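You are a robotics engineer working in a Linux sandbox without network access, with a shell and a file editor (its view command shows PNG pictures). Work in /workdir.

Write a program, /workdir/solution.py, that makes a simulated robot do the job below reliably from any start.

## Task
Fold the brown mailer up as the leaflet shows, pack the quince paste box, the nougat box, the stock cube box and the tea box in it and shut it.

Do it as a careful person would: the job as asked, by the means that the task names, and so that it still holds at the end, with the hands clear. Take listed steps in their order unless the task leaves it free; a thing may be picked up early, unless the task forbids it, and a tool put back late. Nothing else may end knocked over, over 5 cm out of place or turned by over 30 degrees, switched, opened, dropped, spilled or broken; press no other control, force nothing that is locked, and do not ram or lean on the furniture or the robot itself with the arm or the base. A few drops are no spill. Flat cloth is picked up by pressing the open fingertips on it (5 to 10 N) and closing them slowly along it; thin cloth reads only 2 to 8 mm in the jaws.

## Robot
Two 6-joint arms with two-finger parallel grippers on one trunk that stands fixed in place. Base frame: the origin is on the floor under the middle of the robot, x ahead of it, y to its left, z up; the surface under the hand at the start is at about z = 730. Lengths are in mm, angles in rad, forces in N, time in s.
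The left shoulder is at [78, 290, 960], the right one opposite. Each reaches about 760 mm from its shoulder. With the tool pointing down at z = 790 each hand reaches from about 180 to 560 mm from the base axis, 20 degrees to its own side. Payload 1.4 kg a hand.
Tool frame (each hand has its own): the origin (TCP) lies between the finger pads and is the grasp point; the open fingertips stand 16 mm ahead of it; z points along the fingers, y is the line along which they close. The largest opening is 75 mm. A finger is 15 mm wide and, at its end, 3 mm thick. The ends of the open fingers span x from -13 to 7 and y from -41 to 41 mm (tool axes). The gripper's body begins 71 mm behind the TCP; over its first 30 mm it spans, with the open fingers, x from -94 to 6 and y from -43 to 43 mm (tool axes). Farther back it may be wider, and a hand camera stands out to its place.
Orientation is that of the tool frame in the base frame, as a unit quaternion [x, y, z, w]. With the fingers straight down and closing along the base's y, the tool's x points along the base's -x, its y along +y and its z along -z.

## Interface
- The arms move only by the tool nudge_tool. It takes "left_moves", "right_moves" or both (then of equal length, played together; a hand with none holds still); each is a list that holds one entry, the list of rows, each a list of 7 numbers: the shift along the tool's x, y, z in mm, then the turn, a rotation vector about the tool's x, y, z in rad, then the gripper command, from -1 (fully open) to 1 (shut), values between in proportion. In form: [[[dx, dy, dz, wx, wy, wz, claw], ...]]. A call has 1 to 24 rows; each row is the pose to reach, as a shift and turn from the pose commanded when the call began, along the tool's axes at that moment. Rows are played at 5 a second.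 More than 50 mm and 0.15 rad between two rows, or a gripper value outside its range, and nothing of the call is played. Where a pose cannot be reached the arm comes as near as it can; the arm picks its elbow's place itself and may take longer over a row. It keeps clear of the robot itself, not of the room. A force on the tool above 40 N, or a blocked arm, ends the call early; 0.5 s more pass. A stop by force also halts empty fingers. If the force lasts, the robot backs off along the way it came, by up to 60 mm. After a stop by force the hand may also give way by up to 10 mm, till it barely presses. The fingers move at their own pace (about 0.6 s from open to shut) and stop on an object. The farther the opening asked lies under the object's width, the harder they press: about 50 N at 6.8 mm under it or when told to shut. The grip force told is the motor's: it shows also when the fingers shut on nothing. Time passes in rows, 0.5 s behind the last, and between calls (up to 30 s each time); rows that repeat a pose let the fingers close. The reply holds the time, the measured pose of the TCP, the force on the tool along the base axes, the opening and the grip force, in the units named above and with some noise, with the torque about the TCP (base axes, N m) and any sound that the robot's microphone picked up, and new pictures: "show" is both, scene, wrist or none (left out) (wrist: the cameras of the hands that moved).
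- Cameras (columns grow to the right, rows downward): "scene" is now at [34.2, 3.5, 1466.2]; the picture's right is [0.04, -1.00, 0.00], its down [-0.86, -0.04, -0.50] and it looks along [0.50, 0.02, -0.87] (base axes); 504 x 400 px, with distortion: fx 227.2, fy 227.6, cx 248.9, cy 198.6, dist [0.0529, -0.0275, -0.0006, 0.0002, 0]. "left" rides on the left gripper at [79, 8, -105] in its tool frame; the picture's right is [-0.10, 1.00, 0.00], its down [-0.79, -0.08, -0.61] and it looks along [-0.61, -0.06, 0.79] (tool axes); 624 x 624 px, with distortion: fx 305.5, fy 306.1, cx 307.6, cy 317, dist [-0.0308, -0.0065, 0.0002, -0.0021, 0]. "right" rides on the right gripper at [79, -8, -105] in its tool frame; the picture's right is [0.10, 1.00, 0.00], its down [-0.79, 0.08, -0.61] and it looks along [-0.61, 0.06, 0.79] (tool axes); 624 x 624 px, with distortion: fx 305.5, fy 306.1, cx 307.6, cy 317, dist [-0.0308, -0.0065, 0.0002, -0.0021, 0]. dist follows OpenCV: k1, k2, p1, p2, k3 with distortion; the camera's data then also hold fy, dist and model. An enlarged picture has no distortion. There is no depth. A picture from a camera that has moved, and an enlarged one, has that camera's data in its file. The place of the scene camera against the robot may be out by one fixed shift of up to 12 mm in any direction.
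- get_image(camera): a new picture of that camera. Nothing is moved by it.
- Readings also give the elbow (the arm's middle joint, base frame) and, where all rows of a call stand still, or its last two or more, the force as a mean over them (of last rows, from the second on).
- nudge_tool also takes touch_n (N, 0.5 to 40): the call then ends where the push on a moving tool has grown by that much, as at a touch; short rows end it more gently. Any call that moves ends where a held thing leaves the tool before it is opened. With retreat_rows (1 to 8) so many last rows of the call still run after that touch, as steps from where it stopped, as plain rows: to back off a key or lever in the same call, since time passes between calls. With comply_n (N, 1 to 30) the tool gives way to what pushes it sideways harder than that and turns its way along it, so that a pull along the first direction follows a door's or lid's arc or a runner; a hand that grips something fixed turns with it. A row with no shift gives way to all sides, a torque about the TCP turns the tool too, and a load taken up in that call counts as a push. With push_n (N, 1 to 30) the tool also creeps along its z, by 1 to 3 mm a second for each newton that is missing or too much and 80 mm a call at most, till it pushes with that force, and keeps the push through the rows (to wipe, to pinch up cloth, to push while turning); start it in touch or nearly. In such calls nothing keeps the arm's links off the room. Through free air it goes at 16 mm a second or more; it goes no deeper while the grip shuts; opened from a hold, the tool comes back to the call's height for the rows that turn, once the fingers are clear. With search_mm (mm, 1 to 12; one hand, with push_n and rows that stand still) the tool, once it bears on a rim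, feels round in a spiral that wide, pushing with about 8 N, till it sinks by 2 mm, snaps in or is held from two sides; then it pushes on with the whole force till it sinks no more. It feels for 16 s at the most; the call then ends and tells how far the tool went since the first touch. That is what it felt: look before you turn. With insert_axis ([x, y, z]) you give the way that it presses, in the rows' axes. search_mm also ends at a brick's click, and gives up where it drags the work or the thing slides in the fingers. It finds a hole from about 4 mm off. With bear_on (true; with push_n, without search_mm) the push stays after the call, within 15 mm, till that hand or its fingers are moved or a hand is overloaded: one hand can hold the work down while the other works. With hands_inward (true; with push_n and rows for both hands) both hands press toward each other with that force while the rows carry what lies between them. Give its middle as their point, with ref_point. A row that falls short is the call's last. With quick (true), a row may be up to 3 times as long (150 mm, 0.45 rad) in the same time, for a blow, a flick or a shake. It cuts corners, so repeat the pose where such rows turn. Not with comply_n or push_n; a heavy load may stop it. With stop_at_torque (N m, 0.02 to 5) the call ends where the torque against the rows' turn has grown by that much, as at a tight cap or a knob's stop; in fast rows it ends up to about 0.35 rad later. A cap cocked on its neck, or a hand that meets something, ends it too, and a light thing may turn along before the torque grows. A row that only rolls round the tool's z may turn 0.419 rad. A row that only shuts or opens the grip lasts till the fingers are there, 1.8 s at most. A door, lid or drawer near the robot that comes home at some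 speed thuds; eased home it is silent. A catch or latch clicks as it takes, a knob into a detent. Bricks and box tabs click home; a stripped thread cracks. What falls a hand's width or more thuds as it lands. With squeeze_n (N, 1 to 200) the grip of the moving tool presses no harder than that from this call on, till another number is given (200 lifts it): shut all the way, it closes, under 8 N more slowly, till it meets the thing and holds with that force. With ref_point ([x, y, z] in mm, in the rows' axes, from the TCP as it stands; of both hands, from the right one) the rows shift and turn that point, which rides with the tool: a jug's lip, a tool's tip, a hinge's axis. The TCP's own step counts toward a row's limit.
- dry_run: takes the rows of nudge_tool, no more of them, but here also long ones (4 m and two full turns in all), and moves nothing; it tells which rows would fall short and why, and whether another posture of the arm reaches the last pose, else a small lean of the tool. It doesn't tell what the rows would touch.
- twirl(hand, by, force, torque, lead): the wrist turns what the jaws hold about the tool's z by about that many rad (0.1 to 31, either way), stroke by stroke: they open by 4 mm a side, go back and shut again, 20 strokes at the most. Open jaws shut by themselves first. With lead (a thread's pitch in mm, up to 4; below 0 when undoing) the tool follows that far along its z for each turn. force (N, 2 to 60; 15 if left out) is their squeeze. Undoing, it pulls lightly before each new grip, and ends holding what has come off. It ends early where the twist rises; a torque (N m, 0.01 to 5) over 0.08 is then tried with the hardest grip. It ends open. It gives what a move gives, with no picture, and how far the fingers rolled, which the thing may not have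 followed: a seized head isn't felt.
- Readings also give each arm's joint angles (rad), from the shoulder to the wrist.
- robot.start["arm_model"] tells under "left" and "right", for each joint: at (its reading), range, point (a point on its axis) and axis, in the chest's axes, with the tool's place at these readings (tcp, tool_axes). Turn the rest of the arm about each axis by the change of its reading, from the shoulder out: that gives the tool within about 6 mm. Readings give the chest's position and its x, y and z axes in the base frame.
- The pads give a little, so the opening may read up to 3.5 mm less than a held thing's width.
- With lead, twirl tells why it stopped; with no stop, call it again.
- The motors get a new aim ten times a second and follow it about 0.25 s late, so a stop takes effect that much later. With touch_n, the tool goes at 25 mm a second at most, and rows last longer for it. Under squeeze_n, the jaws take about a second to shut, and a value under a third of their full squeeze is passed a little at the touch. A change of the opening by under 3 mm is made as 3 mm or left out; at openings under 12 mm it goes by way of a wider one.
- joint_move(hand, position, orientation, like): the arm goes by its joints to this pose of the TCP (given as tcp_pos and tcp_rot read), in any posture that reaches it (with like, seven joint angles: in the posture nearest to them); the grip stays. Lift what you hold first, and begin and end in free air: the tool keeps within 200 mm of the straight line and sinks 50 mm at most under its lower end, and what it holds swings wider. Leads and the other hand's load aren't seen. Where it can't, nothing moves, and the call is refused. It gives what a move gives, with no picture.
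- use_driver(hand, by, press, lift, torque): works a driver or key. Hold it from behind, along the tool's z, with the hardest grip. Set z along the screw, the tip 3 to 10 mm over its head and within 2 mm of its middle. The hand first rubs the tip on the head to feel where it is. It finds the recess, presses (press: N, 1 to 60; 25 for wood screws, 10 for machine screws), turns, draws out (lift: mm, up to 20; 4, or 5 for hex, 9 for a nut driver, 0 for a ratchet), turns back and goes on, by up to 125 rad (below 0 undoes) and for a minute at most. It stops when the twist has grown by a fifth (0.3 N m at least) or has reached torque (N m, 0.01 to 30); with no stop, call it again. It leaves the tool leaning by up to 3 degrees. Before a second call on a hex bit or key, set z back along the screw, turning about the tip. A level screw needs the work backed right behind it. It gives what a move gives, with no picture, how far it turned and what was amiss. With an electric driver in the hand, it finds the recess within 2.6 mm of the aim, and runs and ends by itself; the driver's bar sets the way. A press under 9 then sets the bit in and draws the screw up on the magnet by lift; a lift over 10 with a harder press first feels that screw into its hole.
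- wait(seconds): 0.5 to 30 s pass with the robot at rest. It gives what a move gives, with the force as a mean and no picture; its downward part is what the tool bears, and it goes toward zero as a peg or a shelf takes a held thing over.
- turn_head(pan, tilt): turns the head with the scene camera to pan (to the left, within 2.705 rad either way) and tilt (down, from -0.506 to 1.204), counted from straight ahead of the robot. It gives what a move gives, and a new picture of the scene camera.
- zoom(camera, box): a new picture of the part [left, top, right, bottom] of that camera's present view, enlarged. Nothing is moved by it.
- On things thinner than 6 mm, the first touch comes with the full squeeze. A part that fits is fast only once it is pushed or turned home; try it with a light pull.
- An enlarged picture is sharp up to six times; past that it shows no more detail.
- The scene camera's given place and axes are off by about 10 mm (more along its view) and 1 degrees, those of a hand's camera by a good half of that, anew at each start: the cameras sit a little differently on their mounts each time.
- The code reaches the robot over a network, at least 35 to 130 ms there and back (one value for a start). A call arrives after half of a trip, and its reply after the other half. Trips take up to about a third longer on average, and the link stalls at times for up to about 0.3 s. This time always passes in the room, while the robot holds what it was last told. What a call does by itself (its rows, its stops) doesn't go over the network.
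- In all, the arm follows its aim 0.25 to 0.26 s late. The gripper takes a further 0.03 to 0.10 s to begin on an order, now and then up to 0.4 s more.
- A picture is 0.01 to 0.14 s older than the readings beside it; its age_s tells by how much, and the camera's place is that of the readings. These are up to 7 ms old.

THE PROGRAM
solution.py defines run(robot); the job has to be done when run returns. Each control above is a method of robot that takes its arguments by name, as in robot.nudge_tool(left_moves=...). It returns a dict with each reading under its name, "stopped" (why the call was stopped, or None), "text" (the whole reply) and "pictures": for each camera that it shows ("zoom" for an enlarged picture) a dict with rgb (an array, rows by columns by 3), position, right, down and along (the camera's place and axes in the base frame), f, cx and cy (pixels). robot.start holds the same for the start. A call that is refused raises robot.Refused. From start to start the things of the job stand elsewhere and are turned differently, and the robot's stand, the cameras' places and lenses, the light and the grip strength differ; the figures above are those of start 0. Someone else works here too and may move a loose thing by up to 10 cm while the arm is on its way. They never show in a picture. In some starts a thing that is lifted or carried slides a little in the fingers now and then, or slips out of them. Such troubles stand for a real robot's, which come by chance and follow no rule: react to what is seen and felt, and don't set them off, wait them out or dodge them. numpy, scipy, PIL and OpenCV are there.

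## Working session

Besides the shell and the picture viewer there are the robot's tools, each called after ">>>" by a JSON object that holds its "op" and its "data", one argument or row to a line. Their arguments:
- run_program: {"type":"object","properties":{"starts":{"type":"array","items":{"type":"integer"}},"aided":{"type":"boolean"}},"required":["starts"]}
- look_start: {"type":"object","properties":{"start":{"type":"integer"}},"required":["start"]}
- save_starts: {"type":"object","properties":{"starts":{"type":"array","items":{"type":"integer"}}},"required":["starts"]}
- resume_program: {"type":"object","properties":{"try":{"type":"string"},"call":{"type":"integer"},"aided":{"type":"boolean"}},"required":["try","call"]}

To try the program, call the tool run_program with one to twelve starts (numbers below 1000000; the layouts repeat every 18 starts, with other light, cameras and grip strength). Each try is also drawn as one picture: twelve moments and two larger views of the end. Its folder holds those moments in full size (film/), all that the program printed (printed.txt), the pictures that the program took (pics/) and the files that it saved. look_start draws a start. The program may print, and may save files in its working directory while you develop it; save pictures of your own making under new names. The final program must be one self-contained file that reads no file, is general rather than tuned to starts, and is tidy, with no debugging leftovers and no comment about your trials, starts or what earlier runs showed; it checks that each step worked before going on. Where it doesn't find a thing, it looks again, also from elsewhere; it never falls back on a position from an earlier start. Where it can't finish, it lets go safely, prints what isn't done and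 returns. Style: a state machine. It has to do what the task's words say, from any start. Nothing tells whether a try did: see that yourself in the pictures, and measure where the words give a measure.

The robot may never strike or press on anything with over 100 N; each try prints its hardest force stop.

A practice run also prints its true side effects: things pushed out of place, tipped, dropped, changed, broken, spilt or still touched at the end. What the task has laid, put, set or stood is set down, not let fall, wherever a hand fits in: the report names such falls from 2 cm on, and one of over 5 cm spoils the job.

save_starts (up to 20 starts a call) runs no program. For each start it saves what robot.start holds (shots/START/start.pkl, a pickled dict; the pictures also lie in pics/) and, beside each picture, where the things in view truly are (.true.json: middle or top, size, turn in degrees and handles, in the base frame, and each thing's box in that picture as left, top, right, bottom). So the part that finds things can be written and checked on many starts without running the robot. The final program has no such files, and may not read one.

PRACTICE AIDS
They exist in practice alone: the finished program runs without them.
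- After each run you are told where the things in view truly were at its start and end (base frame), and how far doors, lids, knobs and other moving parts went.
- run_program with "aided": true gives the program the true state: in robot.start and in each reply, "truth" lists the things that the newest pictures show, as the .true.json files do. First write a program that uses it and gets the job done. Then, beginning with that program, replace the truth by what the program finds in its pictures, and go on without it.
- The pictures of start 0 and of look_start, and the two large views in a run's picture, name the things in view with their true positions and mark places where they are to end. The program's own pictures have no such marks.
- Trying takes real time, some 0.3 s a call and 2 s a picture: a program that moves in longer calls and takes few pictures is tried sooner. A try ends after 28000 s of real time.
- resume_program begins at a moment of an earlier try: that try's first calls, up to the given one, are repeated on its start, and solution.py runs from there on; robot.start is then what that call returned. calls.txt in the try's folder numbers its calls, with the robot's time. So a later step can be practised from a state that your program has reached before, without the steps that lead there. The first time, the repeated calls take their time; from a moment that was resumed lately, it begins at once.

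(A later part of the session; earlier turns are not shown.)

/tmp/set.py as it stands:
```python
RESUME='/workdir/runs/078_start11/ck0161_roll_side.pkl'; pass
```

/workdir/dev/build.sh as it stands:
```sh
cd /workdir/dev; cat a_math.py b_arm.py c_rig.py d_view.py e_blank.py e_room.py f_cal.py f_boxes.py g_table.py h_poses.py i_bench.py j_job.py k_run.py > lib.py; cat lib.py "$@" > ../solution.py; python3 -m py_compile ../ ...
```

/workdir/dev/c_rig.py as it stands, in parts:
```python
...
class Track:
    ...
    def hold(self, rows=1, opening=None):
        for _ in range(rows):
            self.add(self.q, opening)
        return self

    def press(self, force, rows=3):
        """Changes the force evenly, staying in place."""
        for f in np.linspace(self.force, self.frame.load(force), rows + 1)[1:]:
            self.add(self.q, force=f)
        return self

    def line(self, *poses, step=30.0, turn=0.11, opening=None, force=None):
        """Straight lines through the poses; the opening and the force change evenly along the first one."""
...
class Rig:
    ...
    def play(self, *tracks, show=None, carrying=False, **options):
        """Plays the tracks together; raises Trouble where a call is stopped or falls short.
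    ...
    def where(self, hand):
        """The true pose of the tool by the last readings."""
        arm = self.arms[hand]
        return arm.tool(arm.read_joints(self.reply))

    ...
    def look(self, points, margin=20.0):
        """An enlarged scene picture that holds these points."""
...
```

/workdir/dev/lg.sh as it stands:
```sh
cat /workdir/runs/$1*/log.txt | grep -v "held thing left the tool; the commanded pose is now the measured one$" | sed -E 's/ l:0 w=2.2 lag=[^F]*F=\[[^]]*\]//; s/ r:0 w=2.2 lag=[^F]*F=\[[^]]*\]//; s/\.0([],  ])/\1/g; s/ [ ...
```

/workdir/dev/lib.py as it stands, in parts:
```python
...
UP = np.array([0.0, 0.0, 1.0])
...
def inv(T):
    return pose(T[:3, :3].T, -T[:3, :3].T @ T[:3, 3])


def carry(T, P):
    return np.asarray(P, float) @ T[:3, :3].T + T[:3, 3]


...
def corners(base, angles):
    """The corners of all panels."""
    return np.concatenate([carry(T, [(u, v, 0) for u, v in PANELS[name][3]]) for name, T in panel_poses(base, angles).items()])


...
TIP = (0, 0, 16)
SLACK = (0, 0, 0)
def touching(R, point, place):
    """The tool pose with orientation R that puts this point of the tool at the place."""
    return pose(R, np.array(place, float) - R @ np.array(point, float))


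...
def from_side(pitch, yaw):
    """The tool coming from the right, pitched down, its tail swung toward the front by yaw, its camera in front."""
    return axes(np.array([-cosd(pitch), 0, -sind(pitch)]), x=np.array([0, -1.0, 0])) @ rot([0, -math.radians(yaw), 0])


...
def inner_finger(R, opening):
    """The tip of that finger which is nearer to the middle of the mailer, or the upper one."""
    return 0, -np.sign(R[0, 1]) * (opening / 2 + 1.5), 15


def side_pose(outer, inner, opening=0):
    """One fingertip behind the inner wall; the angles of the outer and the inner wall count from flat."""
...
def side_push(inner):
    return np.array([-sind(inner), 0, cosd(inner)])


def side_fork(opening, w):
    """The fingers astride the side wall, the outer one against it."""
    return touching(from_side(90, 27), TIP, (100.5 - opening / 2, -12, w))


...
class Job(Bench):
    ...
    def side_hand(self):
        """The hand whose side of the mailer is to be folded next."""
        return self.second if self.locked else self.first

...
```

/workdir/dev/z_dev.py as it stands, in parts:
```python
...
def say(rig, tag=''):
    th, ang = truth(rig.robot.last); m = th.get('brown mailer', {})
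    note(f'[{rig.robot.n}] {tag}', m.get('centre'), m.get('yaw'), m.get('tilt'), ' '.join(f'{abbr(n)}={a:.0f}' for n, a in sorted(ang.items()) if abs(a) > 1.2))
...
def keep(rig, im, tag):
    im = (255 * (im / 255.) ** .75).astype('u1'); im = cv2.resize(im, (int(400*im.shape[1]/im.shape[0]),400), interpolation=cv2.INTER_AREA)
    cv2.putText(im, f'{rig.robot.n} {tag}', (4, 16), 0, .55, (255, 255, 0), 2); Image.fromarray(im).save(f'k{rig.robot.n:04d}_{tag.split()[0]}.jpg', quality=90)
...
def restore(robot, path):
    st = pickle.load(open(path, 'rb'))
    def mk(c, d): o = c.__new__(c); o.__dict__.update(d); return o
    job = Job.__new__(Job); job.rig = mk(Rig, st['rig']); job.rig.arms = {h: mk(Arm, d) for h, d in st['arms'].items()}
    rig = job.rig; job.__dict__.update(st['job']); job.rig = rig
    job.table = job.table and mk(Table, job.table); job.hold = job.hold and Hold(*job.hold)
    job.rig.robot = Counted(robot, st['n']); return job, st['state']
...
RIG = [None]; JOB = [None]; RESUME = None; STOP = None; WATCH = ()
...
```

```bash
cd /workdir/dev; cat z_dev.py dv.py sheet.py; cat /tmp/x.py; cat /tmp/set.py
```

```text
# ================================================================ development harness
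import pickle, time, os, traceback
from PIL import Image
np.set_printoptions(precision=1, suppress=True, linewidth=190)
SHORT = {'front wall':'front','back wall':'back','lid':'lid','tuck flap':'tuck'}
for _h in SIDE:
    SHORT.update({_h+' outer wall':_h+' outer',_h+' wall top':_h+' top',_h+' inner wall':_h+' inner',_h+' lid wing':_h+' wing',_h+' front ear':_h+' front ear',_h+' back ear':_h+' back ear'})
def abbr(n): return n.replace('left ','L').replace('right ','R').replace('front ear','fe').replace('back ear','be')
LOG = open('log.txt', 'w')
def note(*a): print(*a, file=LOG, flush=True)
class Counted:
    def __init__(s, robot, n=0):
        s.r = robot; s.n = n; s.start = robot.start; s.Refused = robot.Refused; s.last = robot.start; s.time = 0; s.pics = []
    def __getattr__(s, name):
        f = getattr(s.r, name)
        def g(**k):
            s.n += 1
            r = f(**k); s.time = r.get('time', s.time)
            if r.get('truth') and r.get('pictures'): s.last = r
            ex = [l for l in r['text'].split('\n') if not l.startswith(('left_','right_','time','chest','head','left joints','right joints')) and l.strip() and name!='dry_run']
            if ex and name not in ('zoom','get_image'): note('   <%d>'%s.n, ' | '.join(ex)[:300])
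            return r
        return g
def truth(reply):
    th = {t['name']: t for t in reply.get('truth', [])}
    return th, {SHORT[n[13:]]: t['now'] for n, t in th.items() if 'now' in t and n[13:] in SHORT}
def say(rig, tag=''):
    th, ang = truth(rig.robot.last); m = th.get('brown mailer', {})
    note(f'[{rig.robot.n}] {tag}', m.get('centre'), m.get('yaw'), m.get('tilt'), ' '.join(f'{abbr(n)}={a:.0f}' for n, a in sorted(ang.items()) if abs(a) > 1.2))
def sketch(view, im, base=None, ang={}, col=(0,255,255)):
    for n, T in panel_poses(base, ang).items():
        P = np.array(PANELS[n][3], float); P = np.c_[P, np.zeros(len(P))]
        cv2.polylines(im, [np.round(view.project(carry(T, P)) * 8).astype('i4')], True, col, 1, cv2.LINE_AA, 3)
def keep(rig, im, tag):
    im = (255 * (im / 255.) ** .75).astype('u1'); im = cv2.resize(im, (int(400*im.shape[1]/im.shape[0]),400), interpolation=cv2.INTER_AREA)
    cv2.putText(im, f'{rig.robot.n} {tag}', (4, 16), 0, .55, (255, 255, 0), 2); Image.fromarray(im).save(f'k{rig.robot.n:04d}_{tag.split()[0]}.jpg', quality=90)
def checkpoint(job, state):
    r = job.rig.robot; job.rig.robot = None; rep = job.rig.reply
    job.rig.reply = {k: v for k, v in rep.items() if k != 'pictures'}
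    st = dict(job=dict(job.__dict__, rig=None, table=job.table and job.table.__dict__, hold=job.hold and tuple(job.hold)), rig=dict(job.rig.__dict__, arms=None), arms={h: dict(a.__dict__) for h, a in job.rig.arms.items()}, n=r.n, state=state)
    pickle.dump(st, open(f'ck{r.n:04d}_{state}.pkl', 'wb')); job.rig.robot = r; job.rig.reply = rep
def restore(robot, path):
    st = pickle.load(open(path, 'rb'))
    def mk(c, d): o = c.__new__(c); o.__dict__.update(d); return o
    job = Job.__new__(Job); job.rig = mk(Rig, st['rig']); job.rig.arms = {h: mk(Arm, d) for h, d in st['arms'].items()}
    rig = job.rig; job.__dict__.update(st['job']); job.rig = rig
    job.table = job.table and mk(Table, job.table); job.hold = job.hold and Hold(*job.hold)
    job.rig.robot = Counted(robot, st['n']); return job, st['state']
STATE = ['']
def wrap_method(cls, name, after):
    f = getattr(cls, name)
    def g(self, *a, **k):
        r = f(self, *a, **k); after(self, r, *a, **k); return r
    setattr(cls, name, g)
def after_look(rig, v, *a):
    rig.robot.view = v; pickle.dump(dict(lens=v.lens, png=cv2.imencode('.png', v.rgb)[1], camera=v.camera, balls=v.balls), open(f'v{rig.robot.n:04d}.pkl', 'wb'))
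wrap_method(Rig, 'hand_view', after_look)
wrap_method(Rig, 'look', after_look)
def after_locate(job, d, *loose):
    v = job.rig.robot.view; im = v.rgb.copy(); sketch(v, im, job.base, job.angles); keep(job.rig, im, STATE[0] + ' locate')
    say(job.rig, f'  locate {job.base[:2, 3]} turn {turn_of(job.base):.1f} d={d:.1f} share={SHARE[0]:.2f} ' + ' '.join(f'{k}={job.angles[k]:.0f}' for k in loose) + ' | true')
wrap_method(Bench, 'locate', after_locate)
SHARE = [0]; _fit_mailer = fit_mailer
def fit_mailer(*a, **k):
    r = _fit_mailer(*a, **k); SHARE[0] = r[2]; return r
_fit_box = fit_box
def fit_box(view, name, near):
    r = _fit_box(view, name, near); t = truth(RIG[0].robot.last)[0].get(name, {})
    note(f'[{RIG[0].robot.n}]   fit_box', name, None if r is None else (r[:3, 3], round(math.degrees(yaw_of(r)), 1)), '| true', t.get('centre'), t.get('yaw'), t.get('tilt'))
    if 'dist' in view.lens or r is None:
        im = view.rgb.copy()
        if r is not None:
            L, W, H = BOXES[name]; cv2.polylines(im, [view.project(carry(r, [(a*L/2, b*W/2, H/2) for a, b in ((1,1),(1,-1),(-1,-1),(-1,1))])).round().astype('i4')], True, (0,255,255), 1)
        keep(RIG[0], im, STATE[0] + ' box')
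    return r
_calibrate = calibrate
def calibrate(arm, views):
    r = _calibrate(arm, views); note('   calibrate', arm.hand, len(views), r); return r
def after_play(rig, reply, *tracks, **k):
    moving = {t.arm.hand: len(t.rows) for t in tracks if t.rows}
    B = JOB[0].base[:3, :3] if JOB[0].base is not None else np.eye(3)
    note(f'[{rig.robot.n}]  ', [f for f in traceback.extract_stack() if f.name not in ('g', 'after_play', 'fine')][-1].name, ' '.join(f"{h[0]}:{moving.get(h, 0)} w={rig.width(h):.1f} lag={(rig.lag(h) @ B).round().astype(int)} F={(np.array(reply[h + '_contact_force']) @ B).round().astype(int)}" for h in SIDE if h in moving or rig.arms[h].force.any()))
    if STATE[0] in WATCH:
        job = JOB[0]; v = rig.look(corners(job.base, job.angles), 40); keep(rig, v.rgb, STATE[0] + ' watch'); say(rig, '  watch')
wrap_method(Rig, 'play', after_play)
_play = Rig.play
def fine(rig, *tracks, **k):
    n = FINE.get(STATE[0]); tracks = [t for t in tracks if t.rows]
    if not n: return _play(rig, *tracks, **k)
    for i in range(0, max(len(t.rows) for t in tracks), n):
        parts = [Track(t.arm) for t in tracks]
        for p, t in zip(parts, tracks): p.rows = t.rows[i:i + n] or t.rows[-1:]
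        r = _play(rig, *parts, **k)
    return r
Rig.play = fine; FINE = {}
RIG = [None]; JOB = [None]; RESUME = None; STOP = None; WATCH = ()
def enter(job, state):
    STATE[0] = state; checkpoint(job, state); note(f'== {state} call {job.rig.robot.n} t={job.rig.robot.time:.0f} cpu={time.process_time():.0f}')
    if state == STOP: raise KeyboardInterrupt
for _s in STATES:
    def _mk(_s=_s, f=getattr(Job, _s)):
        def g(self):
            enter(self, _s)
            try: return f(self)
            except Exception as e:
                where = ','.join(f'{fr.name}:{fr.lineno}' for fr in traceback.extract_tb(e.__traceback__)[1:] if fr.name != 'g')
                note('!!', _s, repr(e), where); print('!!', self.rig.robot.n, _s, str(e)[:110], where[-60:])
                if self.base is not None:
                    v = self.rig.look(corners(self.base, self.angles), 80); keep(self.rig, v.rgb, _s + ' FAIL'); say(self.rig, 'FAIL')
                raise
        return g
    setattr(Job, _s, _mk())
def run(robot):
    if RESUME: job, state = restore(robot, RESUME)
    else: job, state = Job(Counted(robot)), 'survey'
    RIG[0], JOB[0] = job.rig, job
    try: work(job, state)
    except KeyboardInterrupt: pass
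    v = job.rig.look(corners(job.base, job.angles), 60); keep(job.rig, v.rgb, 'end'); say(job.rig, 'END'); note('time', job.rig.robot.time)
"""offline helpers"""
from lib import *
import pickle, glob, json, os
from PIL import Image
np.set_printoptions(precision=2, suppress=True, linewidth=190)
def rundir(r): return glob.glob(f'/workdir/runs/{r}*')[0]
def load(r, n):
    """job as at the last checkpoint at or before call n"""
    f = [f for f in sorted(glob.glob(rundir(r) + '/ck*.pkl')) if int(f.split('/')[-1][2:6]) <= n][-1]
    st = pickle.load(open(f, 'rb'))
    def mk(c, d): o = c.__new__(c); o.__dict__.update(d); return o
    job = mk(Job, st['job']); job.rig = mk(Rig, st['rig']); job.rig.arms = {h: mk(Arm, d) for h, d in st['arms'].items()}
    job.table = job.table and mk(Table, job.table); job.hold = job.hold and Hold(*job.hold); return job
def show(ims, cols=3, w=480):
    S = [cv2.resize(np.asarray(i) if np.ndim(i) == 3 else np.dstack([(255 * np.asarray(i, float).clip(0, 1)).astype('u1')] * 3), (w, int(w * .8)), interpolation=cv2.INTER_AREA) for i in ims]; cols = min(cols, len(S)); S += [S[0] * 0] * (-len(S) % cols)
    Image.fromarray(np.vstack([np.hstack(S[i:i + cols]) for i in range(0, len(S), cols)])).save('/tmp/m.png')
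def pic(r, name):
    f = rundir(r) + '/pics/' + name; j = json.load(open(f + '.json')); j['rgb'] = np.array(Image.open(f + '.png').convert('RGB')); return j
def view(r, n):
    d = pickle.load(open(rundir(r) + f'/v{n:04d}.pkl', 'rb')); return View(dict(d['lens'], rgb=cv2.imdecode(d['png'], 1)), d['camera'], d['balls'])
"""sheet.py RUN [from [to]] : contact sheet of the kept pictures."""
import sys, glob, cv2, numpy as np
from PIL import Image
d = glob.glob(f'/workdir/runs/{sys.argv[1]}*')[0]; lo = int(sys.argv[2]) if len(sys.argv) > 2 else 0; hi = int(sys.argv[3]) if len(sys.argv) > 3 else 9999
F = [f for f in sorted(glob.glob(d + '/k*.jpg')) if lo <= int(f.split('/')[-1][1:5]) <= hi][-12:]
cols = 4 if len(F) > 6 else 3 if len(F) > 2 else len(F); w = 380 if cols == 4 else 480
S = [cv2.resize(np.array(Image.open(f)), (w, int(w * .8)), interpolation=cv2.INTER_AREA) for f in F]; S += [S[0] * 0] * (-len(S) % cols)
Image.fromarray(np.vstack([np.hstack(S[i:i + cols]) for i in range(0, len(S), cols)])).save('/tmp/m.png'); print(len(F))
def run(robot):
    job, state = restore(robot, RESUME); RIG[0], JOB[0] = job.rig, job; rig=job.rig; self=job
    hand = self.side_hand()
    def tell(tag):
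        v = rig.look(corners(job.base, job.angles), 10); say(rig, f'{tag} clicks {rig.clicks} S={rig.reply[hand + "_finger_force"]} tip {carry(inv(job.base) @ rig.where(hand), TIP).round()}'); keep(rig, v.rgb, tag)
    track = self.track(hand)
    for inner, opening in ((120, 0), (135, 10), (150, 30), (165, 45), (180, 45)):
        track.line(side_pose(90, inner, opening), opening=opening, step=6, force=5 * side_push(inner))
    track.hold(2)
    for opening, w, down in ((42, 52, 8), (40, 44, 6), (36, 34, 4), (31, 28, 2), (22, 26, 1)):
        track.line(side_fork(opening, w), opening=opening, force=-down * UP, step=4).hold(2)
    rig.play(track); tell('W22')
    rig.play(self.track(hand).line(side_fork(16, 25)).hold(1, 0).line(side_fork(10, 24), step=2).hold(5), squeeze_n=9); tell('shut')
    for F, w in ((8, 22), (14, 20), (20, 18), (26, 16)):
        rig.play(self.track(hand).line(side_fork(10, w), step=1, force=-F * UP).hold(1)); tell(f'F{F}')
    rig.play(self.track(hand).press(SLACK).hold(3, 40).line(side_fork(40, 90)), squeeze_n=200); tell('out')
RESUME='/workdir/runs/078_start11/ck0161_roll_side.pkl'; pass
```

```bash
cd /workdir/dev; sh lg.sh 082 230; ls old; ls ../runs | tail -20
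```

```text
[163]   run r:37 w=20.9 lag=[ 1 -6 -3] F=[-1  0  1]
[164] W22 clicks 0 S=1.4 tip [ 91. -19.  23.] [419, 4, 732] -89 0 back=83 front=86 Rbe=89 Rfe=89 Rinner=88 Router=89 Rtop=77
[165]   run r:9 w=9.2 lag=[ 0 -6 -2] F=[ 1 -1  1]
[166] shut clicks 0 S=6.4 tip [ 95. -18.  22.] [419, 4, 732] -89 0 back=83 front=86 Rbe=90 Rfe=90 Rinner=110 Router=90 Rtop=70
[167]   run r:3 w=9.2 lag=[ 0 -7 -2] F=[1 1 8]
[168] F8 clicks 0 S=6.7 tip [ 95. -20.  20.] [419, 4, 731] -89 0 back=83 front=86 Rbe=90 Rfe=90 Rinner=110 Router=90 Rtop=70
[169]   run r:3 w=9.2 lag=[  1 -12 -12] F=[-2  2  8]
[170] F14 clicks 0 S=7.5 tip [ 96. -24.   7.] [419, 4, 731] -89 0 back=83 front=86 Rbe=90 Rfe=90 Rinner=106 Router=90 Rtop=74
[171]   run r:3 w=9.2 lag=[  1 -15 -16] F=[-3  2 12]
[172] F20 clicks 0 S=6.9 tip [ 97. -28.   1.] [419, 3, 731] -89 0 back=83 front=86 Rbe=90 Rfe=90 Rinner=105 Router=90 Rtop=76
[173]   run r:3 w=9.2 lag=[  2 -18 -17] F=[-3  1 20]
[174] F26 clicks 0 S=6.9 tip [ 98. -31.  -1.] [419, 3, 731] -89 0 back=83 front=86 Rbe=90 Rfe=90 Rinner=105 Router=90 Rtop=76
[175]   run r:9 w=39.6 lag=[ 2  0 -1] F=[ 1  1 -2]
[176] out clicks 0 S=0 tip [ 82. -12.  89.] [419, 3, 731] -89 0 front=86 Rbe=90 Rfe=90 Rinner=105 Router=90 Rtop=74
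a_math.py
b_arm.py
c_rig.py
d_view.py
e1.py
e2.py
e_blank.py
e_room.py
f_boxes.py
f_cal.py
g_job0.py
kin.py
m1.py
m2.py
mot0.py
old_e_blank.py
old_f_cal.py
r1.py
r10.py
r11.py
r2.py
r3.py
r4.py
r5.py
r6.py
r7.py
r8.py
r9.py
vis0.py
x1.py
x10.py
x11.py
x12.py
x13.py
x14.py
x15.py
x16.py
x17.py
x18.py
x19.py
x2.py
x20.py
x21.py
x22.py
x23.py
x24.py
x25.py
x26.py
x27.py
x28.py
x29.py
x3.py
x30.py
x31.py
x32.py
x33.py
x34.py
x35.py
x36.py
x37.py
x38.py
x39.py
x4.py
x5.py
x6.py
x7.py
x8.py
x9.py
y_close.py
y_pack.py
y_prim.py
y_prop.py
y_roll.py
y_shift.py
y_side.py
y_side2.py
y_side3.py
y_side4.py
z_dev.py
071_start11
072_start18
072_start19
072_start20
072_start21
072_start22
072_start23
072_start24
072_start25
072_start26
073_start11
074_start11
075_start11
076_start11
077_start11
078_start11
079_start11
080_start11
081_start11
082_start11
```

```bash
cd /workdir/dev; python3 sheet.py 082
```

```text
7
```

View /tmp/m.png

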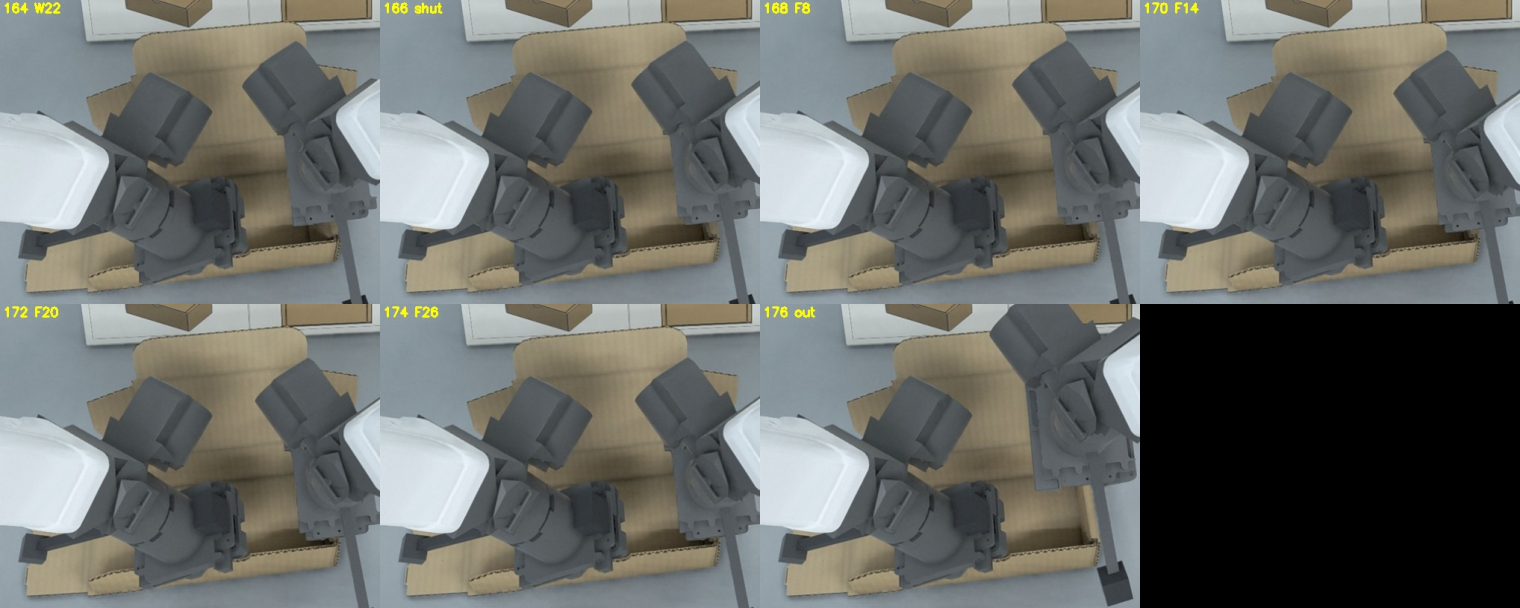

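```bash
cd /workdir/dev; for r in 079 080 081; do echo == $r; sh lg.sh $r 200 | grep -E "Rtop" | sed -E 's/\[4[0-9]+, [-0-9]+, 73[0-9]\] -?[0-9]+ 0 //' | head -24; done
```

```text
== 079
[169] FAIL back=83 front=87 Rbe=90 Rfe=90 Rinner=105 Router=90 Rtop=76
[170] END back=83 front=87 Rbe=90 Rfe=90 Rinner=105 Router=90 Rtop=76
== 080
[163] 180 clicks 0 back=82 front=86 Rbe=89 Rfe=89 Rinner=17 Router=88 Rtop=78
[165] W42 clicks 0 back=83 front=86 Rbe=89 Rfe=89 Rinner=43 Router=88 Rtop=85
[167] W40 clicks 0 back=83 front=86 Rbe=89 Rfe=89 Rinner=49 Router=88 Rtop=87
[169] W36 clicks 0 back=84 front=86 Rbe=89 Rfe=89 Rinner=55 Router=88 Rtop=89
[171] W29 clicks 0 back=84 front=86 Rbe=90 Rfe=89 Rinner=62 Router=89 Rtop=92
[173] lift clicks 0 [419, 4, 733] -89 1 back=84 front=85 Rbe=89 Rfe=89 Rinner=63 Router=89 Rtop=92
[176] W22 clicks 0 [418, 5, 733] -89 1 back=84 front=85 Rbe=90 Rfe=90 Rinner=76 Router=90 Rtop=87
[178] W17 clicks 0 [419, 7, 733] -88 1 back=84 front=86 Rbe=90 Rfe=90 Rinner=87 Router=90 Rtop=80
[180] W14 clicks 0 [420, 9, 733] -88 1 back=83 front=86 Rbe=90 Rfe=90 Rinner=96 Router=90 Rtop=74
[183] W11 clicks 0 [417, 5, 733] -89 1 back=83 front=86 Rbe=90 Rfe=90 Rinner=109 Router=90 Rtop=70
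[185] W8 clicks 0 [417, 6, 733] -89 1 back=83 front=86 Rbe=90 Rfe=90 Rinner=109 Router=90 Rtop=71
== 081
[165] W15 clicks 0 back=83 front=86 Rbe=89 Rfe=89 Rinner=101 Router=89 Rtop=72
[167] W11 clicks 0 back=83 front=86 Rbe=90 Rfe=90 Rinner=106 Router=90 Rtop=69
[169] W8 clicks 0 back=83 front=86 Rbe=90 Rfe=90 Rinner=109 Router=90 Rtop=72
[171] W12 clicks 0 back=83 front=86 Rbe=90 Rfe=90 Rinner=109 Router=90 Rtop=69
[175] W9 clicks 0 back=83 front=85 Rbe=90 Rfe=90 Rinner=110 Router=90 Rtop=70
[177] W12 clicks 0 back=83 front=85 Rbe=90 Rfe=90 Rinner=109 Router=90 Rtop=70
[179] W16 clicks 0 back=83 front=85 Rbe=89 Rfe=90 Rinner=106 Router=90 Rtop=68
[181] W30 clicks 0 back=83 front=85 Rbe=89 Rfe=89 Rinner=93 Router=88 Rtop=67
[183] out clicks 0 [422, 2, 732] -89 1 front=86 Rbe=81 Rfe=85 Rinner=64 Router=52 Rtop=47
[185] pressed clicks 0 back=81 front=86 Rbe=84 Rfe=85 Rinner=74 Router=53 Rtop=42
[187] off clicks 0 back=81 front=86 Rbe=81 Rfe=85 Rinner=64 Router=51 Rtop=44
```

```bash
cd /workdir/dev; cat > /tmp/x.py <<'E'
def run(robot):
    job, state = restore(robot, RESUME); RIG[0], JOB[0] = job.rig, job; rig=job.rig; self=job
    hand = self.side_hand()
    def tell(tag):
        v = rig.look(corners(job.base, job.angles), 10); say(rig, f'{tag} clicks {rig.clicks} S={rig.reply[hand + "_finger_force"]} tip {carry(inv(job.base) @ rig.where(hand), TIP).round()}'); keep(rig, v.rgb, tag)
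    track = self.track(hand)
    for inner, opening in ((120, 0), (135, 10), (150, 30), (165, 45), (180, 45)):
        track.line(side_pose(90, inner, opening), opening=opening, step=6, force=5 * side_push(inner))
    rig.play(track.hold(1)); tell('180')
    R = from_side(90, 27)
    def root(u, w): return touching(R, inner_finger(R, 45), (u, -12, w))
    rig.play(self.track(hand).line(root(72, 60), root(84, 61), step=4, force=-3 * UP).hold(1)); tell('root')
    rig.play(self.track(hand).line(root(84, 57), step=2, force=-10 * UP).hold(2)); tell('root10')
    rig.play(self.track(hand).line(root(84, 55), step=2, force=-15 * UP).hold(2)); tell('root15')
    track = self.track(hand).line(root(76, 52), step=3, force=-6 * UP)
    for opening, w, down in ((42, 46, 6), (40, 42, 6), (36, 34, 4), (31, 28, 2), (22, 26, 1)):
        track.line(side_fork(opening, w), opening=opening, force=-down * UP, step=4).hold(2)
    rig.play(track); tell('W22')
    rig.play(self.track(hand).line(side_fork(16, 25)).hold(1, 0).line(side_fork(10, 24), step=2).hold(5), squeeze_n=12); tell('shut')
    for F, w in ((8, 22), (14, 20), (18, 19)):
        rig.play(self.track(hand).line(side_fork(10, w), step=1, force=-F * UP).hold(1)); tell(f'F{F}')
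    rig.play(self.track(hand).press(SLACK).hold(3, 30).line(side_fork(30, 75)), squeeze_n=200); tell('out')
    def top(w): return touching(R, TIP, (93, -5, w))
    rig.play(self.track(hand).line(top(68), opening=0).hold(4)); tell('over')
    for F in (8, 16, 24):
        rig.play(self.track(hand).line(top(59), step=3, force=-F * UP).hold(1)); tell(f'top{F}')
    rig.play(self.track(hand).press(SLACK).line(top(80))); tell('off')
E
sh build.sh z_dev.py /tmp/set.py /tmp/x.py
```

```text
(no output)
```

>>> {"op": "resume_program", "data": {
  "try": "078_start11",
  "call": 161,
  "aided": true
}}

```text
start 11: the program ran to its end; ended at 359 s after 31 calls; force stops 0; side effects: ob box front is still touched; picture: runs/083_start11/film.png
truly, at the start (base frame, mm): brown mailer middle [392.0, 9.0, 731.0], turned -80.0 degrees; quince paste box middle [584.0, 423.0, 739.0], turned 153.0 degrees; brown mailer inside top [396.0, 10.0, 733.0], turned -80.0 degrees; nougat box middle [426.0, -305.0, 739.0], turned -129.0 degrees; stock cube box middle [591.0, 259.0, 739.0], turned -99.0 degrees; tea box middle [580.0, -180.0, 739.0], turned -139.0 degrees; brown mailer left inner wall middle [360.0, 197.0, 731.0], turned to 0.0 degrees (shut 90.0, open 0.0); brown mailer left wall top middle [365.0, 166.0, 731.0], turned to 0.0 degrees (shut 90.0, open 0.0); brown mailer left outer wall middle [370.0, 135.0, 731.0], turned to -0.0 degrees (shut 90.0, open 0.0); brown mailer left front ear middle [289.0, 113.0, 731.0], turned to -0.0 degrees (shut 90.0, open 0.0); brown mailer left back ear middle [454.0, 142.0, 731.0], turned to 0.0 degrees (shut 90.0, open 0.0); brown mailer right front ear middle [330.0, -123.0, 731.0], turned to -0.0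 degrees (shut 90.0, open 0.0); brown mailer front wall middle [309.0, -5.0, 731.0], turned to 0.0 degrees (shut 90.0, open 0.0); brown mailer right outer wall middle [414.0, -116.0, 731.0], turned to -0.0 degrees (shut 90.0, open 0.0); brown mailer left lid wing middle [541.0, 145.0, 731.0], turned to 0.0 degrees (shut 90.0, open 0.0); brown mailer right wall top middle [419.0, -147.0, 731.0], turned to 0.0 degrees (shut 90.0, open 0.0)
truly, at the end (base frame, mm): brown mailer middle [418.0, 2.0, 732.0], turned -89.0 degrees; quince paste box middle [324.0, 433.0, 739.0], turned -180.0 degrees; brown mailer inside top [422.0, 2.0, 733.0], turned -89.0 degrees; tea box middle [326.0, -438.0, 739.0], turned -179.0 degrees; brown mailer right wall top middle [419.0, -93.0, 790.0], turned to 69.8 degrees (shut 90.0, open 0.0); brown mailer front wall middle [360.0, 2.0, 760.0], turned to 86.7 degrees (shut 90.0, open 0.0); brown mailer right inner wall middle [419.0, -89.0, 763.0], turned to 108.2 degrees (shut 90.0, open 0.0); brown mailer right outer wall middle [419.0, -96.0, 760.0], turned to 89.8 degrees (shut 90.0, open 0.0); brown mailer right front ear middle [386.0, -93.0, 760.0], turned to 89.5 degrees (shut 90.0, open 0.0); brown mailer left front ear middle [358.0, 121.0, 759.0], turned to 0.0 degrees (shut 90.0, open 0.0); brown mailer right back ear middle [454.0, -92.0, 762.0], turned to 89.5 degrees (shut 90.0, open 0.0); brown mailer right lid wing middle [491.0, -105.0, 843.0], turned to -1.4 degrees (shut 90.0, open 0.0); brown mailer left outer wall middle [416.0, 129.0, 732.0], turned to 0.6 degrees (shut 90.0, open 0.0); brown mailer left wall top middle [416.0, 161.0, 732.0], turned to -0.0 degrees (shut 90.0, open 0.0); brown mailer lid middle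 [489.0, 3.0, 843.0], turned to -0.7 degrees (shut 90.0, open 0.0); brown mailer back wall middle [478.0, 3.0, 760.0], turned to 82.8 degrees (shut 90.0, open 0.0)
truly, parts that move: brown mailer left inner wall turns from 90 (shut) to 0 (open) degrees: 0 at the start, 0 to 0 on the way, 0 at the end; brown mailer left wall top turns from 90 (shut) to 0 (open) degrees: 0 at the start, 0 to 0 on the way, -0 at the end; brown mailer left outer wall turns from 90 (shut) to 0 (open) degrees: -0 at the start, -0 to 0.6 on the way, 0.6 at the end; brown mailer left front ear turns from 90 (shut) to 0 (open) degrees: -0 at the start, -0 to -0 on the way, 0 at the end; brown mailer left back ear turns from 90 (shut) to 0 (open) degrees: 0 at the start, 0 to 0 on the way, 0 at the end; brown mailer right front ear turns from 90 (shut) to 0 (open) degrees: -0 at the start, -0 to 89.7 on the way, 89.5 at the end; brown mailer front wall turns from 90 (shut) to 0 (open) degrees: 0 at the start, 0 to 87.8 on the way, 86.7 at the end; brown mailer right outer wall turns from 90 (shut) to 0 (open) degrees: -0 at the start, -0 to 90.1 on the way, 89.8 at the end
```

```bash
cd /workdir/dev; sh lg.sh 083 200 | sed -E 's/\[4[0-9]+, [-0-9]+, 73[0-9]\] -?[0-9]+ 0 //'
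```

```text
[162]   run r:12 w=44.7 lag=[-3 -2 -4] F=[-1  1  3]
[163] 180 clicks 0 S=0 tip [ 84. -14.  60.] back=82 front=86 Rbe=89 Rfe=89 Rinner=17 Router=88 Rtop=78
[164]   run r:8 w=44.7 lag=[-11  -1   0] F=[-3  1  2]
[165] root clicks 0 S=0.1 tip [ 96. -13.  60.] back=83 front=86 Rbe=88 Rfe=88 Rinner=14 Router=82 Rtop=86
[166]   run r:4 w=44.9 lag=[-11  -4  -5] F=[-3  1  7]
[167] root10 clicks 0 S=0.4 tip [ 97. -16.  51.] back=83 front=86 Rbe=88 Rfe=89 Rinner=42 Router=83 Rtop=75
[168]   run r:3 w=45.1 lag=[ -1 -27 -29] F=[-3  1  3]
[169] root15 clicks 0 S=2.1 tip [107. -40.  24.] back=84 front=87 Rbe=89 Rfe=89 Rinner=81 Router=89 Rtop=85
[171]   run r:28 w=22.2 lag=[ 2 -9 -6] F=[-2  0  0]
[172] W22 clicks 0 S=0.9 tip [ 92. -22.  20.] back=83 front=87 Rbe=89 Rfe=89 Rinner=81 Router=89 Rtop=84
[173]   run r:9 w=15.6 lag=[-2 -8 -3] F=[-2  1  0]
[174] shut clicks 0 S=8.4 tip [ 93. -21.  21.] back=83 front=87 Rbe=90 Rfe=90 Rinner=97 Router=90 Rtop=73
[175]   run r:3 w=14.1 lag=[ -1 -10  -3] F=[ 1 -2  9]
[176] F8 clicks 0 S=8.4 tip [ 94. -22.  19.] back=83 front=86 Rbe=90 Rfe=90 Rinner=102 Router=90 Rtop=71
[177]   run r:3 w=9.2 lag=[  2 -16 -16] F=[-2  1  7]
[178] F14 clicks 0 S=8 tip [ 97. -29.   4.] back=83 front=87 Rbe=90 Rfe=90 Rinner=109 Router=90 Rtop=71
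[179]   run r:2 w=9.2 lag=[  2 -17 -17] F=[-2  1 10]
[180] F18 clicks 0 S=8.3 tip [ 97. -31.   2.] back=83 front=87 Rbe=90 Rfe=90 Rinner=107 Router=90 Rtop=73
[181]   run r:8 w=29.9 lag=[ 2 -1 -1] F=[ 1  0 -1]
[182] out clicks 0 S=0 tip [ 87. -13.  74.] front=87 Rbe=90 Rfe=90 Rinner=109 Router=90 Rtop=70
[183]   run r:5 w=0 lag=[ 0 -1  1] F=[-1 -1  1]
[184] over clicks 0 S=40.8 tip [93. -6. 69.] back=83 front=87 Rbe=90 Rfe=90 Rinner=109 Router=90 Rtop=70
[185]   run r:4 w=0 lag=[ 2 -5  2] F=[ 0 -2 15]
[186] top8 clicks 0 S=41 tip [ 95. -10.  61.] back=83 front=87 Rbe=90 Rfe=90 Rinner=108 Router=90 Rtop=70
[187]   run r:2 w=0 lag=[ 2 -7  1] F=[ 1  0 18]
[188] top16 clicks 0 S=40.4 tip [ 95. -13.  60.] back=83 front=87 Rbe=90 Rfe=90 Rinner=108 Router=90 Rtop=70
[189]   run r:2 w=0 lag=[  4 -12  -6] F=[ 0  0 25]
[190] top24 clicks 0 S=40.8 tip [ 97. -18.  53.] back=83 front=87 Rbe=90 Rfe=90 Rinner=108 Router=90 Rtop=70
[191]   run r:4 w=0 lag=[ 4 -6 -2] F=[ 0  0 -1]
[192] off clicks 0 S=40.8 tip [ 97. -11.  78.] front=87 Rbe=90 Rfe=90 Rinner=108 Router=90 Rtop=70
```

```bash
cd /workdir/dev; cat > /tmp/x.py <<'E'
def run(robot):
    job, state = restore(robot, RESUME); RIG[0], JOB[0] = job.rig, job; rig=job.rig; self=job
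    hand = self.side_hand()
    def tell(tag):
        v = rig.look(corners(job.base, job.angles), 10); say(rig, f'{tag} clicks {rig.clicks} S={rig.reply[hand + "_finger_force"]} tip {carry(inv(job.base) @ rig.where(hand), TIP).round()}'); keep(rig, v.rgb, tag)
    track = self.track(hand)
    for inner, opening in ((120, 0), (135, 10), (150, 30), (165, 45), (180, 45)):
        track.line(side_pose(90, inner, opening), opening=opening, step=6, force=5 * side_push(inner))
    track.hold(2)
    for opening, w, down in ((42, 52, 8), (40, 44, 6), (36, 34, 4), (30, 27, 4)):
        track.line(side_fork(opening, w), opening=opening, force=-down * UP, step=4).hold(2)
    rig.play(track.hold(10)); tell('W30')
    rig.play(self.track(hand).line(side_fork(22, 26), opening=22, force=SLACK).line(side_fork(16, 25)).hold(1, 0).line(side_fork(10, 25), step=2).hold(5), squeeze_n=22); tell('shut')
    for F in (10, 16, 22, 28):
        rig.play(self.track(hand).press((0, 0.2 * F, -F), 2).hold(1)); tell(f'F{F}')
    for S in (16, 12):
        if rig.clicks < 2:
            rig.play(self.track(hand).hold(4), squeeze_n=S); tell(f'S{S}')
    rig.play(self.track(hand).press(SLACK).hold(3, 30).line(side_fork(30, 75)), squeeze_n=200); tell('out')
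E
sh build.sh z_dev.py /tmp/set.py /tmp/x.py; cat > /workdir/dev/lg2.sh <<'E'
sh /workdir/dev/lg.sh $1 ${2:-200} | sed -E 's/\[4[0-9]+, [-0-9]+, 73[0-9]\] -?[0-9]+ 0 //'
E
```

```text
(no output)
```

>>> {"op": "resume_program", "data": {
  "try": "078_start11",
  "call": 161,
  "aided": true
}}

```text
start 11: the program ran to its end; ended at 351 s after 19 calls; force stops 0; side effects: ob box front is still touched; ob box right inner is still touched; picture: runs/084_start11/film.png
truly, at the start (base frame, mm): brown mailer middle [392.0, 9.0, 731.0], turned -80.0 degrees; quince paste box middle [584.0, 423.0, 739.0], turned 153.0 degrees; brown mailer inside top [396.0, 10.0, 733.0], turned -80.0 degrees; nougat box middle [426.0, -305.0, 739.0], turned -129.0 degrees; stock cube box middle [591.0, 259.0, 739.0], turned -99.0 degrees; tea box middle [580.0, -180.0, 739.0], turned -139.0 degrees; brown mailer left inner wall middle [360.0, 197.0, 731.0], turned to 0.0 degrees (shut 90.0, open 0.0); brown mailer left wall top middle [365.0, 166.0, 731.0], turned to 0.0 degrees (shut 90.0, open 0.0); brown mailer left outer wall middle [370.0, 135.0, 731.0], turned to -0.0 degrees (shut 90.0, open 0.0); brown mailer left front ear middle [289.0, 113.0, 731.0], turned to -0.0 degrees (shut 90.0, open 0.0); brown mailer left back ear middle [454.0, 142.0, 731.0], turned to 0.0 degrees (shut 90.0, open 0.0); brown mailer right front ear middle [330.0, -123.0, 731.0], turned to -0.0 degrees (shut 90.0, open 0.0); brown mailer front wall middle [309.0, -5.0, 731.0], turned to 0.0 degrees (shut 90.0, open 0.0); brown mailer right outer wall middle [414.0, -116.0, 731.0], turned to -0.0 degrees (shut 90.0, open 0.0); brown mailer left lid wing middle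 [541.0, 145.0, 731.0], turned to 0.0 degrees (shut 90.0, open 0.0); brown mailer right wall top middle [419.0, -147.0, 731.0], turned to 0.0 degrees (shut 90.0, open 0.0)
truly, at the end (base frame, mm): brown mailer middle [419.0, 4.0, 732.0], turned -89.0 degrees; quince paste box middle [324.0, 433.0, 739.0], turned -180.0 degrees; brown mailer inside top [423.0, 4.0, 733.0], turned -89.0 degrees; tea box middle [326.0, -438.0, 739.0], turned -179.0 degrees; brown mailer right inner wall middle [421.0, -95.0, 793.0], turned to 67.2 degrees (shut 90.0, open 0.0); brown mailer front wall middle [361.0, 2.0, 760.0], turned to 86.5 degrees (shut 90.0, open 0.0); brown mailer right wall top middle [422.0, -123.0, 784.0], turned to 41.4 degrees (shut 90.0, open 0.0); brown mailer right front ear middle [388.0, -94.0, 760.0], turned to 85.3 degrees (shut 90.0, open 0.0); brown mailer right outer wall middle [422.0, -109.0, 757.0], turned to 59.6 degrees (shut 90.0, open 0.0); brown mailer left front ear middle [358.0, 122.0, 759.0], turned to 0.0 degrees (shut 90.0, open 0.0); brown mailer right back ear middle [457.0, -94.0, 762.0], turned to 82.7 degrees (shut 90.0, open 0.0); brown mailer right lid wing middle [495.0, -102.0, 844.0], turned to -1.4 degrees (shut 90.0, open 0.0); brown mailer left outer wall middle [416.0, 131.0, 732.0], turned to 0.6 degrees (shut 90.0, open 0.0); brown mailer left wall top middle [415.0, 162.0, 732.0], turned to -0.0 degrees (shut 90.0, open 0.0); brown mailer lid middle [492.0, 5.0, 843.0], turned to -0.8 degrees (shut 90.0, open 0.0); brown mailer back wall middle [480.0, 5.0, 760.0], turned to 81.9 degrees (shut 90.0, open 0.0)
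truly, parts that move: brown mailer left inner wall turns from 90 (shut) to 0 (open) degrees: 0 at the start, 0 to 0 on the way, 0 at the end; brown mailer left wall top turns from 90 (shut) to 0 (open) degrees: 0 at the start, 0 to 0 on the way, -0 at the end; brown mailer left outer wall turns from 90 (shut) to 0 (open) degrees: -0 at the start, -0 to 0.6 on the way, 0.6 at the end; brown mailer left front ear turns from 90 (shut) to 0 (open) degrees: -0 at the start, -0 to -0 on the way, 0 at the end; brown mailer left back ear turns from 90 (shut) to 0 (open) degrees: 0 at the start, 0 to 0 on the way, 0 at the end; brown mailer right front ear turns from 90 (shut) to 0 (open) degrees: -0 at the start, -0 to 89.8 on the way, 85.3 at the end; brown mailer front wall turns from 90 (shut) to 0 (open) degrees: 0 at the start, 0 to 87.8 on the way, 86.5 at the end; brown mailer right outer wall turns from 90 (shut) to 0 (open) degrees: -0 at the start, -0 to 90.3 on the way, 59.6 at the end
```

```bash
cd /workdir/dev; sh lg2.sh 084
```

```text
[163]   run r:43 w=29.7 lag=[ 1 -8 -6] F=[-1  0  3]
[164] W30 clicks 0 S=1 tip [ 87. -21.  20.] back=82 front=86 Rbe=89 Rfe=89 Rinner=82 Router=88 Rtop=74
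[165]   run r:10 w=8.6 lag=[ 0 -5 -4] F=[-1  1  0]
[166] shut clicks 0 S=30.6 tip [ 95. -18.  21.] back=83 front=86 Rbe=90 Rfe=90 Rinner=112 Router=90 Rtop=68
[167]   run r:3 w=8.6 lag=[ 0 -6 -6] F=[ 0 -2  9]
[168] F10 clicks 0 S=31.2 tip [ 96. -19.  19.] back=83 front=86 Rbe=90 Rfe=90 Rinner=112 Router=90 Rtop=68
[169]   run r:3 w=8.6 lag=[ 0 -7 -7] F=[-2 -1 15]
[170] F16 clicks 0 S=31.6 tip [ 96. -19.  18.] back=83 front=86 Rbe=90 Rfe=90 Rinner=112 Router=90 Rtop=68
[171]   run r:3 w=8.6 lag=[ 1 -8 -7] F=[-1 -4 20]
[172] F22 clicks 0 S=30.8 tip [ 96. -20.  17.] back=83 front=86 Rbe=90 Rfe=90 Rinner=112 Router=90 Rtop=68
[173]   run r:3 w=8.6 lag=[  2 -10 -10] F=[-2 -4 25]
[174] F28 clicks 0 S=30.5 tip [ 98. -22.  15.] back=83 front=86 Rbe=90 Rfe=90 Rinner=111 Router=90 Rtop=69
[175]   run r:4 w=8.6 lag=[  2 -10 -10] F=[ 0 -5 25]
[176] S16 clicks 0 S=31.1 tip [ 98. -22.  15.] back=83 front=86 Rbe=90 Rfe=90 Rinner=111 Router=90 Rtop=69
[177]   run r:4 w=8.6 lag=[  2 -10 -10] F=[-1 -4 27]
[178] S12 clicks 0 S=30.9 tip [ 98. -22.  15.] back=83 front=86 Rbe=90 Rfe=90 Rinner=111 Router=90 Rtop=69
[179]   run r:8 w=29.7 lag=[ 3  0 -2] F=[ 1  0 -2]
[180] out clicks 0 S=0 tip [ 89. -13.  73.] front=86 Rbe=83 Rfe=85 Rinner=67 Router=60 Rtop=41
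```

```bash
cd /workdir/runs; grep -l -i "heard.*click" */printed.txt */log.txt 2>/dev/null; for f in $(grep -l -i "heard.*click" */log.txt 2>/dev/null | head -8); do echo "=== $f"; grep -i -B4 -A3 "heard.*click" $f | cut -c1-210 | head -24; done
```

```text
056_start11/printed.txt
060_start11/printed.txt
```

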